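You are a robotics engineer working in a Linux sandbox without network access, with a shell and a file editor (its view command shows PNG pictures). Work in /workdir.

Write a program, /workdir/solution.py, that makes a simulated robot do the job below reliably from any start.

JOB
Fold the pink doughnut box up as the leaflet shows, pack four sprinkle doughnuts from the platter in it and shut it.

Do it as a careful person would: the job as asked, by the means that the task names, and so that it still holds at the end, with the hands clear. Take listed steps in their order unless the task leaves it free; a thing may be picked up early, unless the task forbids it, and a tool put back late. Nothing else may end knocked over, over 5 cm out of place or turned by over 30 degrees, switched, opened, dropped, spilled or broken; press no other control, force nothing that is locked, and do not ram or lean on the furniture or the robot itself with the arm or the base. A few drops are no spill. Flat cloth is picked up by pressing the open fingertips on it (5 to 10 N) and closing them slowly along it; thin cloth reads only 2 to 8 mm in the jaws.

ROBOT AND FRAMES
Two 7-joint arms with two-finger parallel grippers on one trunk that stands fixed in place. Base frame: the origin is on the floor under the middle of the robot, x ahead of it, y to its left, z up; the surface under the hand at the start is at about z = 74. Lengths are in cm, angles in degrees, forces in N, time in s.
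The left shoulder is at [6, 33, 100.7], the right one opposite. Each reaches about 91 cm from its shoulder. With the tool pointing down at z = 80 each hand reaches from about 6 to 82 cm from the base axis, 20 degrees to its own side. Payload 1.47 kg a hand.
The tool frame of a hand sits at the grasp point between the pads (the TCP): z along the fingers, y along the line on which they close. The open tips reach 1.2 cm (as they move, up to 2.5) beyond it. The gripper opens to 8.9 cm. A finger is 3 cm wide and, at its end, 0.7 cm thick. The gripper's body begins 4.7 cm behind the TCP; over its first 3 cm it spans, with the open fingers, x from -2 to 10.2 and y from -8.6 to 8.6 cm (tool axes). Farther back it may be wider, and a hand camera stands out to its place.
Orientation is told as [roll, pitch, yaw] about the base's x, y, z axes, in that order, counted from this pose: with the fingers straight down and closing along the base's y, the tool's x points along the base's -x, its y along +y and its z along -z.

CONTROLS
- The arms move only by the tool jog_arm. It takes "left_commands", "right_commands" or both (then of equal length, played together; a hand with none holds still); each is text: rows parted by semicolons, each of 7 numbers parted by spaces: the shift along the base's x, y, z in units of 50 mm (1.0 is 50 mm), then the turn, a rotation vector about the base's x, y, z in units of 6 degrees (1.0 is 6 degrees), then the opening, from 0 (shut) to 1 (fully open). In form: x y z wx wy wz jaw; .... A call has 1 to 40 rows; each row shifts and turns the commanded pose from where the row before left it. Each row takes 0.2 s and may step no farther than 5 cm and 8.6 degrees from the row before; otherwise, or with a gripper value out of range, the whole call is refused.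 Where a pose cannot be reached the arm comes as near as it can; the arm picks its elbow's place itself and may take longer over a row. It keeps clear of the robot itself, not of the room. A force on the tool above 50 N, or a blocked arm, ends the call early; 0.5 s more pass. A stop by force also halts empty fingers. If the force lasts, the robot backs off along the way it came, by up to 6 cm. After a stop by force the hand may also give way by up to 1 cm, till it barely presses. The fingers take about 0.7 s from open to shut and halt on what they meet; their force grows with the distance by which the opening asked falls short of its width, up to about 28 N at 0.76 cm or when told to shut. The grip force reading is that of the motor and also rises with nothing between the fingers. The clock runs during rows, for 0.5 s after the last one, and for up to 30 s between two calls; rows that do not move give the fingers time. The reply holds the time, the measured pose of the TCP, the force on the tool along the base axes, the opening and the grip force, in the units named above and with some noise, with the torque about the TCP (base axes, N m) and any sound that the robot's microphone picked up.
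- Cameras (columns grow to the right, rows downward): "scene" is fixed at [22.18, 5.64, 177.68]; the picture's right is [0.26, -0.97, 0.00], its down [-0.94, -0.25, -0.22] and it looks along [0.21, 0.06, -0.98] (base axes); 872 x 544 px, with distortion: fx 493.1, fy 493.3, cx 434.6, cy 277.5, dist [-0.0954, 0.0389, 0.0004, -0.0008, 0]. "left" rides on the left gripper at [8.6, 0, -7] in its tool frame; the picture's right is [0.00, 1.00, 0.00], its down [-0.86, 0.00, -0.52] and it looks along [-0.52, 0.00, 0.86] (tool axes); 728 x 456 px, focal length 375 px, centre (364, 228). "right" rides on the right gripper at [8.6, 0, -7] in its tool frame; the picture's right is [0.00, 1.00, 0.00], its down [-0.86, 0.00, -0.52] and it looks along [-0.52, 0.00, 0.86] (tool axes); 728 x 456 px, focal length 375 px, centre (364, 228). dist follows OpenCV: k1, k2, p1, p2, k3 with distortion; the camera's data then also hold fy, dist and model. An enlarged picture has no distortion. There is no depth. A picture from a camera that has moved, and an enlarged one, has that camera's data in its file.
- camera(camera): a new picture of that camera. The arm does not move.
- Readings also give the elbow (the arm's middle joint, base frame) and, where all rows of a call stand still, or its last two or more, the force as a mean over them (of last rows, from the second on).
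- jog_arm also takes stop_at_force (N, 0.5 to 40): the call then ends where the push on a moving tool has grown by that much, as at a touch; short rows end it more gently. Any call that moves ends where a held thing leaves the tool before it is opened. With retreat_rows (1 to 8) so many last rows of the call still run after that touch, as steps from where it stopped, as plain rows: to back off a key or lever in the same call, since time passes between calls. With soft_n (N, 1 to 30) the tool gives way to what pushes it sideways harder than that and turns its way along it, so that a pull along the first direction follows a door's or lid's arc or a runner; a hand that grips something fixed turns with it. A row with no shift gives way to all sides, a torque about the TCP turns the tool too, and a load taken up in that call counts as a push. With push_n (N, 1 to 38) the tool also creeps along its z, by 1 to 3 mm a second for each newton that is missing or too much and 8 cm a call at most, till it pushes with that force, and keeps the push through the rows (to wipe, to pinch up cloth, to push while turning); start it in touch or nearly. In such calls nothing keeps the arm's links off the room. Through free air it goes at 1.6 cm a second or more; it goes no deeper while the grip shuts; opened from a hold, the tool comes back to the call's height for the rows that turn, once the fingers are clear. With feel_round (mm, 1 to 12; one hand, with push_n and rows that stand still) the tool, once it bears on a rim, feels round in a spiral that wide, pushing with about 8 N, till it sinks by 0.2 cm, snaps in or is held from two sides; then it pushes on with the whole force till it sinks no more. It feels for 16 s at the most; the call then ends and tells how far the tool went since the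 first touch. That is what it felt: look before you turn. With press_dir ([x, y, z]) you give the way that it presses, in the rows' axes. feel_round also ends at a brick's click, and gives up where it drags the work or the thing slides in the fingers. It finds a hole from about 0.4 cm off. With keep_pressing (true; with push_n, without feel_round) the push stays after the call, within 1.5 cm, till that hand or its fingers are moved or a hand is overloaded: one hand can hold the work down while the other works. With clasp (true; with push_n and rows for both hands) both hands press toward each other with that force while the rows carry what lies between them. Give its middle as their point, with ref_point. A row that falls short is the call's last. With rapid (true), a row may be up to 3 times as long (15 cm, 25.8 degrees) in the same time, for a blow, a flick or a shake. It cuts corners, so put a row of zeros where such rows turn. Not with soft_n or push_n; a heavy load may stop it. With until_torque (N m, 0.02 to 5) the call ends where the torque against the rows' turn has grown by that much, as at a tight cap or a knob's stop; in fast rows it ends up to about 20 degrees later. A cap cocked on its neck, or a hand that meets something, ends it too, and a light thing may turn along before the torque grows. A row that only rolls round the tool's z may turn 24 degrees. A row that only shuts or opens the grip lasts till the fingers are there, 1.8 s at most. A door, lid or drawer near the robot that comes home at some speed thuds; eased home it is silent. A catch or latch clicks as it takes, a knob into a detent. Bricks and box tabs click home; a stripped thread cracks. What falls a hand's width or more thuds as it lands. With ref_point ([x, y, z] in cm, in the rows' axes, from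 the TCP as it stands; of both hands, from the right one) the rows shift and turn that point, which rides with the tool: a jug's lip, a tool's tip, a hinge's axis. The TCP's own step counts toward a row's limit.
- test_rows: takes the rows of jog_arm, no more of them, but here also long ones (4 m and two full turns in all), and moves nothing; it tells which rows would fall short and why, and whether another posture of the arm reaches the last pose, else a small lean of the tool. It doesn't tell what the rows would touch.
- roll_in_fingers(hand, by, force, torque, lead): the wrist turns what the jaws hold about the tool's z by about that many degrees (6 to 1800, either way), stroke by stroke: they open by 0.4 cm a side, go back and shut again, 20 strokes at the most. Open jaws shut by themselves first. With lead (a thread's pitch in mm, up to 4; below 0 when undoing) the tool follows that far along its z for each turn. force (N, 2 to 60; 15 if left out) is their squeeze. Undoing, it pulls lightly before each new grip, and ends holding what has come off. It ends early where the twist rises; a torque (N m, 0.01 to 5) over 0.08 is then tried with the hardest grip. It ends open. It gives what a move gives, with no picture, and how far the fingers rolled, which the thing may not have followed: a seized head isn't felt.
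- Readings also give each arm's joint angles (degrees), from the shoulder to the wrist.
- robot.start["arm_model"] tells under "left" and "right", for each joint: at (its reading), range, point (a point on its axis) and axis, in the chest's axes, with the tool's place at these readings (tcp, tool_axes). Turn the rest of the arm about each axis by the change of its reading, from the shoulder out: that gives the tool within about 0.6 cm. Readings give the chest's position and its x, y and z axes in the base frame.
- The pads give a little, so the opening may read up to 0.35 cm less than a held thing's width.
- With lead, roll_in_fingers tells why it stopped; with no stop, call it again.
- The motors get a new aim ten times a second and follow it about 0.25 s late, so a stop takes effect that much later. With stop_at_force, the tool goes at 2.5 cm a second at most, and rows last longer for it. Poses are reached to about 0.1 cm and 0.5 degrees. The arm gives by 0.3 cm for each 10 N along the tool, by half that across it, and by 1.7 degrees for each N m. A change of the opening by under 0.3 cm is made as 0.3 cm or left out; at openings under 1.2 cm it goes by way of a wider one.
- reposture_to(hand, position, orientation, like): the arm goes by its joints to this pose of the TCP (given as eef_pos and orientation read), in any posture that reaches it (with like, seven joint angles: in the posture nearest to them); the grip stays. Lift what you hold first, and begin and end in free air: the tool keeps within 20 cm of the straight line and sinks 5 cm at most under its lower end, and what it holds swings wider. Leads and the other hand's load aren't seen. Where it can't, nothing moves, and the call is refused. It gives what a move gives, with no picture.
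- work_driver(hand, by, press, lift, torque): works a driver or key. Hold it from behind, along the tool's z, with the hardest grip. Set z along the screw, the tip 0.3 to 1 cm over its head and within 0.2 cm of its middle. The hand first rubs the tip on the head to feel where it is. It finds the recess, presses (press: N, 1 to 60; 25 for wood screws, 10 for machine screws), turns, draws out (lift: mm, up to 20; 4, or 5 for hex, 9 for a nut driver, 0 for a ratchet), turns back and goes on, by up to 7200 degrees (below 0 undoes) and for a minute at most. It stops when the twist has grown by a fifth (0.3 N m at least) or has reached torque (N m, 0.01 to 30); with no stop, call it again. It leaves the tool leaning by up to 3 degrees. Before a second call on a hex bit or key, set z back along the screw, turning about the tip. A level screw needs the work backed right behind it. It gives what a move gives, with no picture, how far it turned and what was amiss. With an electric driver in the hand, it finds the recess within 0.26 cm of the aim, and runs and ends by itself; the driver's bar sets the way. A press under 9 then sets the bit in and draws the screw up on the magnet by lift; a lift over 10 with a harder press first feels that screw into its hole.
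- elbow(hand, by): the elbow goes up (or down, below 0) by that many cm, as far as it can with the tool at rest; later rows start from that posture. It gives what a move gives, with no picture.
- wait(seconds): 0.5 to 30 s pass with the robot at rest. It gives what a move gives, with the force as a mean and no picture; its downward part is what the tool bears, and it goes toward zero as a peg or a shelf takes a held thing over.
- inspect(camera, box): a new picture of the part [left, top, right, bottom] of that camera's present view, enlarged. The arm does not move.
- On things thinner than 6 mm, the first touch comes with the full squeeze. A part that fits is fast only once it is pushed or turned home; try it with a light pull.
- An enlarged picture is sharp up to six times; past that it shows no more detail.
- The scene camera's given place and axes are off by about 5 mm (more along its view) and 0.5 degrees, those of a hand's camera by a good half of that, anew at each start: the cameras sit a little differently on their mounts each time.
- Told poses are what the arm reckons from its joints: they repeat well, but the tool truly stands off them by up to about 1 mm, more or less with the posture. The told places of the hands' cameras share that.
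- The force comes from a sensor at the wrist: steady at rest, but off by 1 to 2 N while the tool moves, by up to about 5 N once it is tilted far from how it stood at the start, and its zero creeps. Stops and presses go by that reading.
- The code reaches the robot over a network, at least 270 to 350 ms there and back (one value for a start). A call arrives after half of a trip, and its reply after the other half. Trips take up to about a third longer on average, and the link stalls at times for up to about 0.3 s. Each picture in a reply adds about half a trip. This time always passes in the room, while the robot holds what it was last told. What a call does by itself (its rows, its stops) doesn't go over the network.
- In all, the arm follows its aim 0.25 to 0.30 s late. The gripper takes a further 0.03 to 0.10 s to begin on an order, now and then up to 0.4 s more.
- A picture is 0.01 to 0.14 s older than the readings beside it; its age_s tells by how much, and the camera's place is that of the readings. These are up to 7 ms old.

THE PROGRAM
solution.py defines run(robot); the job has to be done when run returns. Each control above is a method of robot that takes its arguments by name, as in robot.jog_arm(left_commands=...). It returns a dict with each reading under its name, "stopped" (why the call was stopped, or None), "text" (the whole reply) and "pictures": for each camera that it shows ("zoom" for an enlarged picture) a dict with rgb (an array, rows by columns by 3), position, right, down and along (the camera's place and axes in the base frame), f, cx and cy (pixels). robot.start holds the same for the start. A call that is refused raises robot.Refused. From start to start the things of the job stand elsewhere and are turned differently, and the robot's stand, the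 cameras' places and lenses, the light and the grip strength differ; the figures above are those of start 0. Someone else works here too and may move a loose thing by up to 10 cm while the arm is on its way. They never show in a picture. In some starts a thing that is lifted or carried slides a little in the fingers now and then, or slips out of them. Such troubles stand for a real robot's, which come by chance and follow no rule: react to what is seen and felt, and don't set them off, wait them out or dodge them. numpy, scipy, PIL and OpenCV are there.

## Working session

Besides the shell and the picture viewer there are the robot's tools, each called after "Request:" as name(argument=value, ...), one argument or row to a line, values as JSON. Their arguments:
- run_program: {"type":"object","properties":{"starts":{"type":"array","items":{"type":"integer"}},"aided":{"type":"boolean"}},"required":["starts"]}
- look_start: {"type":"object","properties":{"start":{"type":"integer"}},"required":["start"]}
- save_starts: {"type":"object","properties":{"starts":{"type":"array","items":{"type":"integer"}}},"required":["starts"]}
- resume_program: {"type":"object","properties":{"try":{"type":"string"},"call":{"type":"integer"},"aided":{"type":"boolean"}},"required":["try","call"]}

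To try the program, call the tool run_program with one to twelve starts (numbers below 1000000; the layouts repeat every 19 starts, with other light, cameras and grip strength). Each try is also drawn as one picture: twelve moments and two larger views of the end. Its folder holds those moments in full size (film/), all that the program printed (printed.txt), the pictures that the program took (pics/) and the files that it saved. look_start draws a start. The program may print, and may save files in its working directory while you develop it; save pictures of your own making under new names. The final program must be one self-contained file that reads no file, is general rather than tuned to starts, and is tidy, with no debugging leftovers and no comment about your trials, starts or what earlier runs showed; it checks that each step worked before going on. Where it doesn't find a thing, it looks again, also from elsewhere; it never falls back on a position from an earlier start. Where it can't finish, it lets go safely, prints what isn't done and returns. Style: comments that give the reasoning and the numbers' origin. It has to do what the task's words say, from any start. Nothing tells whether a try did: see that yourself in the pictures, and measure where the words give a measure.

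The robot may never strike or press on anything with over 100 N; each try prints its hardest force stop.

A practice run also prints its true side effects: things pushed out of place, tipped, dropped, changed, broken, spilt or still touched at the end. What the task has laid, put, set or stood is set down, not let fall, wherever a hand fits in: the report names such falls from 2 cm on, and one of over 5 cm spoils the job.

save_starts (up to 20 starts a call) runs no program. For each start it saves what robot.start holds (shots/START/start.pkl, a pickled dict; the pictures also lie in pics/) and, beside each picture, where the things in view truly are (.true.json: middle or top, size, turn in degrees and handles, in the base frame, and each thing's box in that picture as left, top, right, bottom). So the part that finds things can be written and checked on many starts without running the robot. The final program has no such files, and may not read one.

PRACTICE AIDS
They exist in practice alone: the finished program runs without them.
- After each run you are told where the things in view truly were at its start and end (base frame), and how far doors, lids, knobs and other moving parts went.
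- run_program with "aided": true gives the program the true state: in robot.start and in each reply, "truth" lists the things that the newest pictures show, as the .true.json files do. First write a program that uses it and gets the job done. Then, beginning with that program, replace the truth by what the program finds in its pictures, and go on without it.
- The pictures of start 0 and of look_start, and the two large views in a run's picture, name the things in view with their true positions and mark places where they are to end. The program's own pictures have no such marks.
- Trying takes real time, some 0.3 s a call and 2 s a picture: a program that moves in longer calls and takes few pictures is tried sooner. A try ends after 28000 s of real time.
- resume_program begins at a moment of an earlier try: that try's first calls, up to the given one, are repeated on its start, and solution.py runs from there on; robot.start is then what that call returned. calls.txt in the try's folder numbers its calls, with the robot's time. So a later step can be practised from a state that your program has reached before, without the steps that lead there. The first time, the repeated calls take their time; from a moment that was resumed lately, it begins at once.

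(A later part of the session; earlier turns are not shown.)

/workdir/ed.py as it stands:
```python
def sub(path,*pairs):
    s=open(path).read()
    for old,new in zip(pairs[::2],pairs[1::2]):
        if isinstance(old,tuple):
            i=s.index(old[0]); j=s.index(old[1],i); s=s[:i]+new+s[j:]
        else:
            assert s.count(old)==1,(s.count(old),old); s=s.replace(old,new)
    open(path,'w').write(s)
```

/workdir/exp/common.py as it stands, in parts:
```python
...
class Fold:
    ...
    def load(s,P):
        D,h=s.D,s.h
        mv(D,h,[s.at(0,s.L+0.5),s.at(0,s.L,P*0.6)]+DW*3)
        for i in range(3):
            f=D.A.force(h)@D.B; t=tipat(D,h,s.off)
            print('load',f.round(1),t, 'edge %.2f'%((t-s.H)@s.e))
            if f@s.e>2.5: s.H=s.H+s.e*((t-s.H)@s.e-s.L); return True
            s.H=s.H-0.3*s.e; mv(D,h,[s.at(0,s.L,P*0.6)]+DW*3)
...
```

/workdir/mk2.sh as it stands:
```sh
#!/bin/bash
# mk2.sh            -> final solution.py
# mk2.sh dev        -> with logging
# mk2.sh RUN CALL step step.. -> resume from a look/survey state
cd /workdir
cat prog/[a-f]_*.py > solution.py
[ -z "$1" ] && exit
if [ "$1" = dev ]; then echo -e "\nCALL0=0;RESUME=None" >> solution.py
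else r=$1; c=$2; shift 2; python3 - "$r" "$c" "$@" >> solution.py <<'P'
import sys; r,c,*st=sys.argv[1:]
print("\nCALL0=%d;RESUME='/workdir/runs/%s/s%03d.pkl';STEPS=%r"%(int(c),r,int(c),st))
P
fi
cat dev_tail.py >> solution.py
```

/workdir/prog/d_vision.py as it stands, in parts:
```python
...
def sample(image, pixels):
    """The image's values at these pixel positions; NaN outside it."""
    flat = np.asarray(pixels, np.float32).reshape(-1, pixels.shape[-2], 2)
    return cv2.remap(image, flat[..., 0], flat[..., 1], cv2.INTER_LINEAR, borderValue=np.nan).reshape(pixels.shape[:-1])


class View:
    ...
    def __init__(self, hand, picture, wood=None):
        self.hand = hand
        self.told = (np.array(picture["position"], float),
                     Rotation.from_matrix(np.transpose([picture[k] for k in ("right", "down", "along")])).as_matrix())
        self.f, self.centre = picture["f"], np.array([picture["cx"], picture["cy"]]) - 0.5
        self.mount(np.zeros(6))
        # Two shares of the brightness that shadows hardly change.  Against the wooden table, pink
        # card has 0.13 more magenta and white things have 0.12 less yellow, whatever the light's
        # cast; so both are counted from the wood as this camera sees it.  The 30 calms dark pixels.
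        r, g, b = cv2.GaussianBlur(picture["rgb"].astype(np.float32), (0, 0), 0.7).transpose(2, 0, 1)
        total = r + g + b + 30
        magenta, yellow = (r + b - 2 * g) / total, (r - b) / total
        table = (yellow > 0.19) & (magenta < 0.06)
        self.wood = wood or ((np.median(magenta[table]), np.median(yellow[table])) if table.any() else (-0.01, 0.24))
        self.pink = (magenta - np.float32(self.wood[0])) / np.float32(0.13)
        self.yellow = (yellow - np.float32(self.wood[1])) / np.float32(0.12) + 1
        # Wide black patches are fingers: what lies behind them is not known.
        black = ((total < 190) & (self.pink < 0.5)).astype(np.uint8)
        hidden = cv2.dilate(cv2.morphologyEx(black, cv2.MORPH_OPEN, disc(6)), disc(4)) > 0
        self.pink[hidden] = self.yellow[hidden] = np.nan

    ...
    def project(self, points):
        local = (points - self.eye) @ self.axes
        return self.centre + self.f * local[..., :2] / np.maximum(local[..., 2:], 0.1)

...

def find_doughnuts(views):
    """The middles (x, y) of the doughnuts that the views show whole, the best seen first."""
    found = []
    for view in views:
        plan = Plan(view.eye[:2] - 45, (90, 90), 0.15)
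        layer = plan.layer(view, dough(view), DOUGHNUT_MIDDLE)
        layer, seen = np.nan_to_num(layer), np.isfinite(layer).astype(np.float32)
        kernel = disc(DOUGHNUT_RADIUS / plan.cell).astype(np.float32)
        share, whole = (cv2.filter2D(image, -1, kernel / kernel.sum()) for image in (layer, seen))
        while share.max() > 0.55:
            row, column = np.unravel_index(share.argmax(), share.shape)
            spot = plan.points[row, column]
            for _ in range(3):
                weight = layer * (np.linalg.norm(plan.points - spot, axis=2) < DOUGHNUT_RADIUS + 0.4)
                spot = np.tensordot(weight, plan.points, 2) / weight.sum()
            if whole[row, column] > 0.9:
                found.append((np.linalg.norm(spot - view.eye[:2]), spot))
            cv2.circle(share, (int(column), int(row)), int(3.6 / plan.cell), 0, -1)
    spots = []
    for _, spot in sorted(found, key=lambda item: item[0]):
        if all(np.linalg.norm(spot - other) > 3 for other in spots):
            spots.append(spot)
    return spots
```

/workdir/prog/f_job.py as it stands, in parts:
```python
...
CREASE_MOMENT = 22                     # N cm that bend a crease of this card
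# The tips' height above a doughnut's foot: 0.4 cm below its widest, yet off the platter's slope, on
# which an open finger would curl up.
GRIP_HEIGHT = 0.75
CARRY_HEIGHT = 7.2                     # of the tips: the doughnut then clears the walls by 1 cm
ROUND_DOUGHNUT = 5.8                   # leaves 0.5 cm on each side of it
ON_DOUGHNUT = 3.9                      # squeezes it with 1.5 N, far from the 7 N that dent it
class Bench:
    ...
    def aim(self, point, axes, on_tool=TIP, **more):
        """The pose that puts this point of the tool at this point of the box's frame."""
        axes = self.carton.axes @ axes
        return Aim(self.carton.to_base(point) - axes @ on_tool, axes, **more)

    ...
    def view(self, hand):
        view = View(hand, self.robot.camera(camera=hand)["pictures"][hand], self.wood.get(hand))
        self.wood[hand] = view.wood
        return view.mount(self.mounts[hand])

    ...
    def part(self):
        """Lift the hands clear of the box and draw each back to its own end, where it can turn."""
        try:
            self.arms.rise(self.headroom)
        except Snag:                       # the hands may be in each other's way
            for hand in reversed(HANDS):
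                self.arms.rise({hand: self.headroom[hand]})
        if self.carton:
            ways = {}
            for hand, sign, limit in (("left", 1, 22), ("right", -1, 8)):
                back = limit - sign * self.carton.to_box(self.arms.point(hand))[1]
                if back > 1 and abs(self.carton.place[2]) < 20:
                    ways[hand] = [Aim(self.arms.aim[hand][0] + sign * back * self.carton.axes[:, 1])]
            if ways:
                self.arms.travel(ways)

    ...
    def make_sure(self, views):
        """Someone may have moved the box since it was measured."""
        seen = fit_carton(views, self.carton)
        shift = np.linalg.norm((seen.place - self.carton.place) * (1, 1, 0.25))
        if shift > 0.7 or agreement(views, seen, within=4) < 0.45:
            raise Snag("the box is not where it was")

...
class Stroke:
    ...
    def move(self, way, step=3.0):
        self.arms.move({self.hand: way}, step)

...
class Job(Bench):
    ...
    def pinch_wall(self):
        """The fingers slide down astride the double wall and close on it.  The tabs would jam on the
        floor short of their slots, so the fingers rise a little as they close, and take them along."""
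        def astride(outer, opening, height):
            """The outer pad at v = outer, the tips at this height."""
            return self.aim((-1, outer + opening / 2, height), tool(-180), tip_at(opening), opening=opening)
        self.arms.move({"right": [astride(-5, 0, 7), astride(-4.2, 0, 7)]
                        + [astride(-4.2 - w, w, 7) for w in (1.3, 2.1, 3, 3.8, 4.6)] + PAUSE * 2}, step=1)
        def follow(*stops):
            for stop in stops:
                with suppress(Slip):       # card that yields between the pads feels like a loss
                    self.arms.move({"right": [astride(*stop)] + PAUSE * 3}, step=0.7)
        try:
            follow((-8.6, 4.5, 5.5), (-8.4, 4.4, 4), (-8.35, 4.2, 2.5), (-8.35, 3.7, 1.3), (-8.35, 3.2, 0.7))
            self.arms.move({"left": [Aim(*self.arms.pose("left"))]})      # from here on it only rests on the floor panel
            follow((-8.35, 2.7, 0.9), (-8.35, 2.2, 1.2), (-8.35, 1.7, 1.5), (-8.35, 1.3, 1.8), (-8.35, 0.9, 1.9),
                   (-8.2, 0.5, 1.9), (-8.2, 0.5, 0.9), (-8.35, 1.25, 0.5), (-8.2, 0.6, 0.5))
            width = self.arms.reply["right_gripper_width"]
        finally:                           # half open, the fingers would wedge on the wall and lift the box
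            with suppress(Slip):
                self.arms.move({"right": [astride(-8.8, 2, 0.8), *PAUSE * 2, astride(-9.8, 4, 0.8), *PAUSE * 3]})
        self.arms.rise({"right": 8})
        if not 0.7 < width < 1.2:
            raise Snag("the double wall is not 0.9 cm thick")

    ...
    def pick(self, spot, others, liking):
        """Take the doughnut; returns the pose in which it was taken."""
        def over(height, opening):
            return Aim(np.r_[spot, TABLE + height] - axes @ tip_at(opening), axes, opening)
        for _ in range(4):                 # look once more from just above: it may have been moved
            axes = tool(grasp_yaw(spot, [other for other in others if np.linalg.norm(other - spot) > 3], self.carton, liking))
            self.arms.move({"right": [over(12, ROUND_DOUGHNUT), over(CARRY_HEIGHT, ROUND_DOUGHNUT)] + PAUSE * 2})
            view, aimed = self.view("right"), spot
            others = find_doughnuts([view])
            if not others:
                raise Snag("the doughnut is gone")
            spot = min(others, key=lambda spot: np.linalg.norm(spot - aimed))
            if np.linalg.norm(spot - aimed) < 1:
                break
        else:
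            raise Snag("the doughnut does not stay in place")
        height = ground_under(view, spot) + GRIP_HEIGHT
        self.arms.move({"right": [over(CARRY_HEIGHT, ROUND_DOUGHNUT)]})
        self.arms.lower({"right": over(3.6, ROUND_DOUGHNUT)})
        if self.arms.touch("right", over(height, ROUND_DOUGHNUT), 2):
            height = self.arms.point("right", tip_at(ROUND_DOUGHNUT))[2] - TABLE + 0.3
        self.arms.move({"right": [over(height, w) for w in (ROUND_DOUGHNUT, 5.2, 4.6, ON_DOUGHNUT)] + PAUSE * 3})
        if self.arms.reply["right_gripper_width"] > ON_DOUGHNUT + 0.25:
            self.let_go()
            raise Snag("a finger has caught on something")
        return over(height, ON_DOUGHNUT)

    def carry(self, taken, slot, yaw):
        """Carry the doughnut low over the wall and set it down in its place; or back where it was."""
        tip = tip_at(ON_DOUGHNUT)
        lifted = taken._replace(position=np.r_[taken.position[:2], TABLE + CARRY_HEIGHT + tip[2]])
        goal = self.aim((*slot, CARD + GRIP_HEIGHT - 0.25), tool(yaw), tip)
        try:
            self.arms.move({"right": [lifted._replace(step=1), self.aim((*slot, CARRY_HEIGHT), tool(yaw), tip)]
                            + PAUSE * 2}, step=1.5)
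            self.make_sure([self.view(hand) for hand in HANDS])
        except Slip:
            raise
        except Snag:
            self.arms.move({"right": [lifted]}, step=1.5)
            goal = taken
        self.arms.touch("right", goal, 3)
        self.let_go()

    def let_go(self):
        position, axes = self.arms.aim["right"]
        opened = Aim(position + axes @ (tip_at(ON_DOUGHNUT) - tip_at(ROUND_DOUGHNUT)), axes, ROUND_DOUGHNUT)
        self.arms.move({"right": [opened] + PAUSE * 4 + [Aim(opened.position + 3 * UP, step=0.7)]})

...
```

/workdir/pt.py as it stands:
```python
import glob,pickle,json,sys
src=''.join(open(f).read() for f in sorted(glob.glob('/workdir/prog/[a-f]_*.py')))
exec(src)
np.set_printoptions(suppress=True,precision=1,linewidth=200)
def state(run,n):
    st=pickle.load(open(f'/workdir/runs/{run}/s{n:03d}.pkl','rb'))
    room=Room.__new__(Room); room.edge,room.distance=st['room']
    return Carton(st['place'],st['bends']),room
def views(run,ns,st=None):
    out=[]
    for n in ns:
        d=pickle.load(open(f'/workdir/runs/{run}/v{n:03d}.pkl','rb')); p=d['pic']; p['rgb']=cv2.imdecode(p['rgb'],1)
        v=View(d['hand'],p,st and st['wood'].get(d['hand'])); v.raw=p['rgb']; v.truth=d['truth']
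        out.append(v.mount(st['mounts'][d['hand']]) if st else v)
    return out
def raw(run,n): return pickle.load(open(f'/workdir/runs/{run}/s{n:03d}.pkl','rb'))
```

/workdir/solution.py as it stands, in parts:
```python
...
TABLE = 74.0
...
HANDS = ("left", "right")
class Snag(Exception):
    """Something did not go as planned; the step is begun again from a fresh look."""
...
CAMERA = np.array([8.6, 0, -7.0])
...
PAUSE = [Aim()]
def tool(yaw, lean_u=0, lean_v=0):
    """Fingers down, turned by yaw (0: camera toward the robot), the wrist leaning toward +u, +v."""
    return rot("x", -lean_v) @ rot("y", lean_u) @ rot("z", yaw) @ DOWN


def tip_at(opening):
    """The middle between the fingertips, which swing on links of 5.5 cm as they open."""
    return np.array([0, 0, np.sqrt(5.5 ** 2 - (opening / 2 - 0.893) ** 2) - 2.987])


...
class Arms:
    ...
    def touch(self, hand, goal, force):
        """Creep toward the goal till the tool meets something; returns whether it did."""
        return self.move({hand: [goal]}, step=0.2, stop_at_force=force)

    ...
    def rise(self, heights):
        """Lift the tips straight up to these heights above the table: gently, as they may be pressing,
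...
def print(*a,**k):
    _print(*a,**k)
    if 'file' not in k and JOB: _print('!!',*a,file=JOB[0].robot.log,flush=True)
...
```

```bash
cd /workdir && python3 - <<'E'
from ed import sub
sub('prog/d_vision.py',
'''        total = r + g + b + 30
        magenta''','''        self.brightness = total = r + g + b + 30
        magenta''',
'''def find_doughnuts(views):''','''def shows_sprinkles(view, point):
    """Sprinkles vary the brightness round the point by 5 to 8 %, a doughnut's underside by under 2."""
    fine, coarse = (cv2.GaussianBlur(view.brightness, (0, 0), sigma) for sigma in (1, 4))
    patch = point + np.stack(np.meshgrid(*[np.linspace(-1.1, 1.1, 23)] * 2, [0]), -1).reshape(-1, 3)
    return np.median(sample(np.abs(fine / coarse - 1), view.project(patch))) > 0.03


def find_doughnuts(views):''')
sub('prog/f_job.py',
('''# The tips' height above a doughnut's foot''','''CARRY_HEIGHT = 7.2'''),
'''GRIP_HEIGHT = 0.65                     # of the tips above a doughnut's foot: below its widest, yet off the platter's slope
''',
('''        try:
            self.arms.rise(self.headroom)''','''        if self.carton:
            ways = {}'''),'''        self.arms.rise(self.headroom)
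''',
'''+ PAUSE * 2}, step=1)
        def follow''','''+ PAUSE * 2}, step=1)

        def follow''',
('''        if self.arms.reply["right_gripper_width"] > ON_DOUGHNUT + 0.25:''','''        return over(height, ON_DOUGHNUT)'''),
'''        icing = np.r_[spot + 0.4 * axes[:2, 0], TABLE + height + 1.4]      # on the camera's side, out of the shadow
        tipped = shows_sprinkles(view, icing) and not shows_sprinkles(self.view("right"), icing)
        if tipped or self.arms.reply["right_gripper_width"] > ON_DOUGHNUT + 0.25:
            self.let_go()
            raise Snag("the doughnut does not lie flat between the fingers")
''',
('''        try:
            self.arms.move({"right": [lifted._replace(step=1)''','''    def let_go(self):'''),
'''        try:
            try:
                self.arms.move({"right": [lifted._replace(step=1), self.aim((*slot, CARRY_HEIGHT), tool(yaw), tip)]
                                + PAUSE * 2}, step=1.5)
                self.make_sure([self.view(hand) for hand in HANDS])
            except Slip:
                raise
            except Snag:
                self.arms.move({"right": [lifted]}, step=1.5)
                goal = taken
            self.arms.touch("right", goal, 3)
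        finally:                           # the fingers shut for the next look, and must be empty then
            self.let_go()

''')
E
cat > /tmp/g3.py <<'E'
exec(open('/workdir/pt.py').read())
def val(v,point):
    fine, coarse = (cv2.GaussianBlur(v.brightness, (0, 0), sigma) for sigma in (1, 4))
    patch = point + np.stack(np.meshgrid(*[np.linspace(-1.1, 1.1, 23)] * 2, [0]), -1).reshape(-1, 3)
    return 100*np.median(sample(np.abs(fine / coarse - 1), v.project(patch))),shows_sprinkles(v,point)
def toolof(v):
    A=v.told[1]@np.array([[0,1,0],[-.857,0,-.515],[-.515,0,.857]]); return A,v.told[0]-A@CAMERA
def held(v):
    A,tcp=toolof(v); return val(v,tcp+A@(tip_at(3.9)+(0.4,0,-1.4)))
np.set_printoptions(precision=1)
st=raw('066_start22',318)
for r,ns in (('067_start22',(329,331,343,345)),('068_start22',(326,328,330,332)),('069_start22',(322,324)),('061_start22',(324,))):
    print(r,[np.array(held(v)) for v in views(r,ns,st)])
for r in sorted(glob.glob('runs/058*')+glob.glob('runs/061*')+glob.glob('runs/057*')):
    ss=sorted(glob.glob(r+'/s*.pkl')); st=pickle.load(open(ss[-1],'rb')); out=[]; pre=[]
    for f in sorted(glob.glob(r+'/v[34]*.pkl')):
        d=pickle.load(open(f,'rb'))
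        if d['hand']=='right' and 'carry' in d['who']: out.append(held(views(r[5:],[d['n']],st)[0])[0])
        if d['hand']=='right' and 'pick' in d['who']:
            v=views(r[5:],[d['n']],st)[0]; A,tcp=toolof(v); s=min(find_doughnuts([v]),key=lambda s:np.linalg.norm(s-tcp[:2]))
            pre.append(val(v,np.r_[s+0.4*A[:2,0],74+2.65])[0])
    if out: print(r,np.array(out),np.array(pre))
E
python3 /tmp/g3.py; ./mk2.sh; awk 'length>120' solution.py | cut -c1-60 | wc -l
```

```text
067_start22 [array([0.9, 0. ], dtype=float32), array([0.9, 0. ], dtype=float32), array([5.2, 1. ], dtype=float32), array([4.5, 1. ], dtype=float32)]
068_start22 [array([6., 1.], dtype=float32), array([1., 0.], dtype=float32), array([7.7, 1. ], dtype=float32), array([1.6, 0. ], dtype=float32)]
069_start22 [array([6.5, 1. ], dtype=float32), array([6.7, 1. ], dtype=float32)]
061_start22 [array([1.6, 0. ], dtype=float32)]
runs/057_start12 [6.  7.3 5.5 6.6] [6.8 7.1 6.6 7.8]
runs/057_start4 [6.2 5.9 7.5 7.3] [6.  6.6 6.9 8.6]
runs/057_start8 [7.2 6.3 6.2 6.9] [6.7 6.1 7.1 7.3]
runs/058_start0 [6.8 5.5 5.2 6.1] [6.8 7.4 6.2 6.4]
runs/058_start1 [6.3 5.9 6.7 7. ] [7.2 7.  6.4]
runs/058_start10 [5.6 5.8 6.5] [7.  6.1 7.4]
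runs/058_start11 [5.7 6.2 6.1] [6.3 6.7 5.9]
runs/058_start13 [6.4 5.4 7.3] [7.1 6.9 6.9]
runs/058_start15 [6.7 5.3 6.7 8.4] [6.3 6.4 7.5]
runs/058_start21 [6.6 6.4 7.2] [7.1 7.  6.9]
runs/061_start13 [6.8 4.9 5.7 7. ] [7.5 7.5 7.6 6.9]
runs/061_start22 [5.8 1.6 6.3] [7.2 8.4 8.4 6.6]
runs/061_start24 [6.5 5.9 6.8] [7.  6.9 6.4]
runs/061_start26 [7.  7.  6.9] [7.1 6.8 7. ]
runs/061_start28 [6.7 5.5 4.9 7. ] [6.1 5.5 5.8]
runs/061_start33 [5.2 6.4 5.8] [6.6 6.8 6.3]
runs/061_start35 [7.1 5.2 6.1 7.4] [6.4 7.1 6.7 7.4]
runs/061_start36 [8.  6.  6.7] [7.8 6.8 7.6]
runs/061_start37 [5.1 5.7 6.3] [6.6 7.  6.7]
10
```

```bash
cd /workdir && ./mk2.sh dev && python3 -c "import ast;ast.parse(open('solution.py').read())" && tail -3 solution.py | cut -c1-80
```

```text
            for step in STEPS: eval('j.'+step+('' if '(' in step else '()'))
    except Exception: print(traceback.format_exc()[-700:])
    print('calls',spy.n,'real %.0f'%(time.time()-t),{SH[k]:round(v) for k,v in s
```

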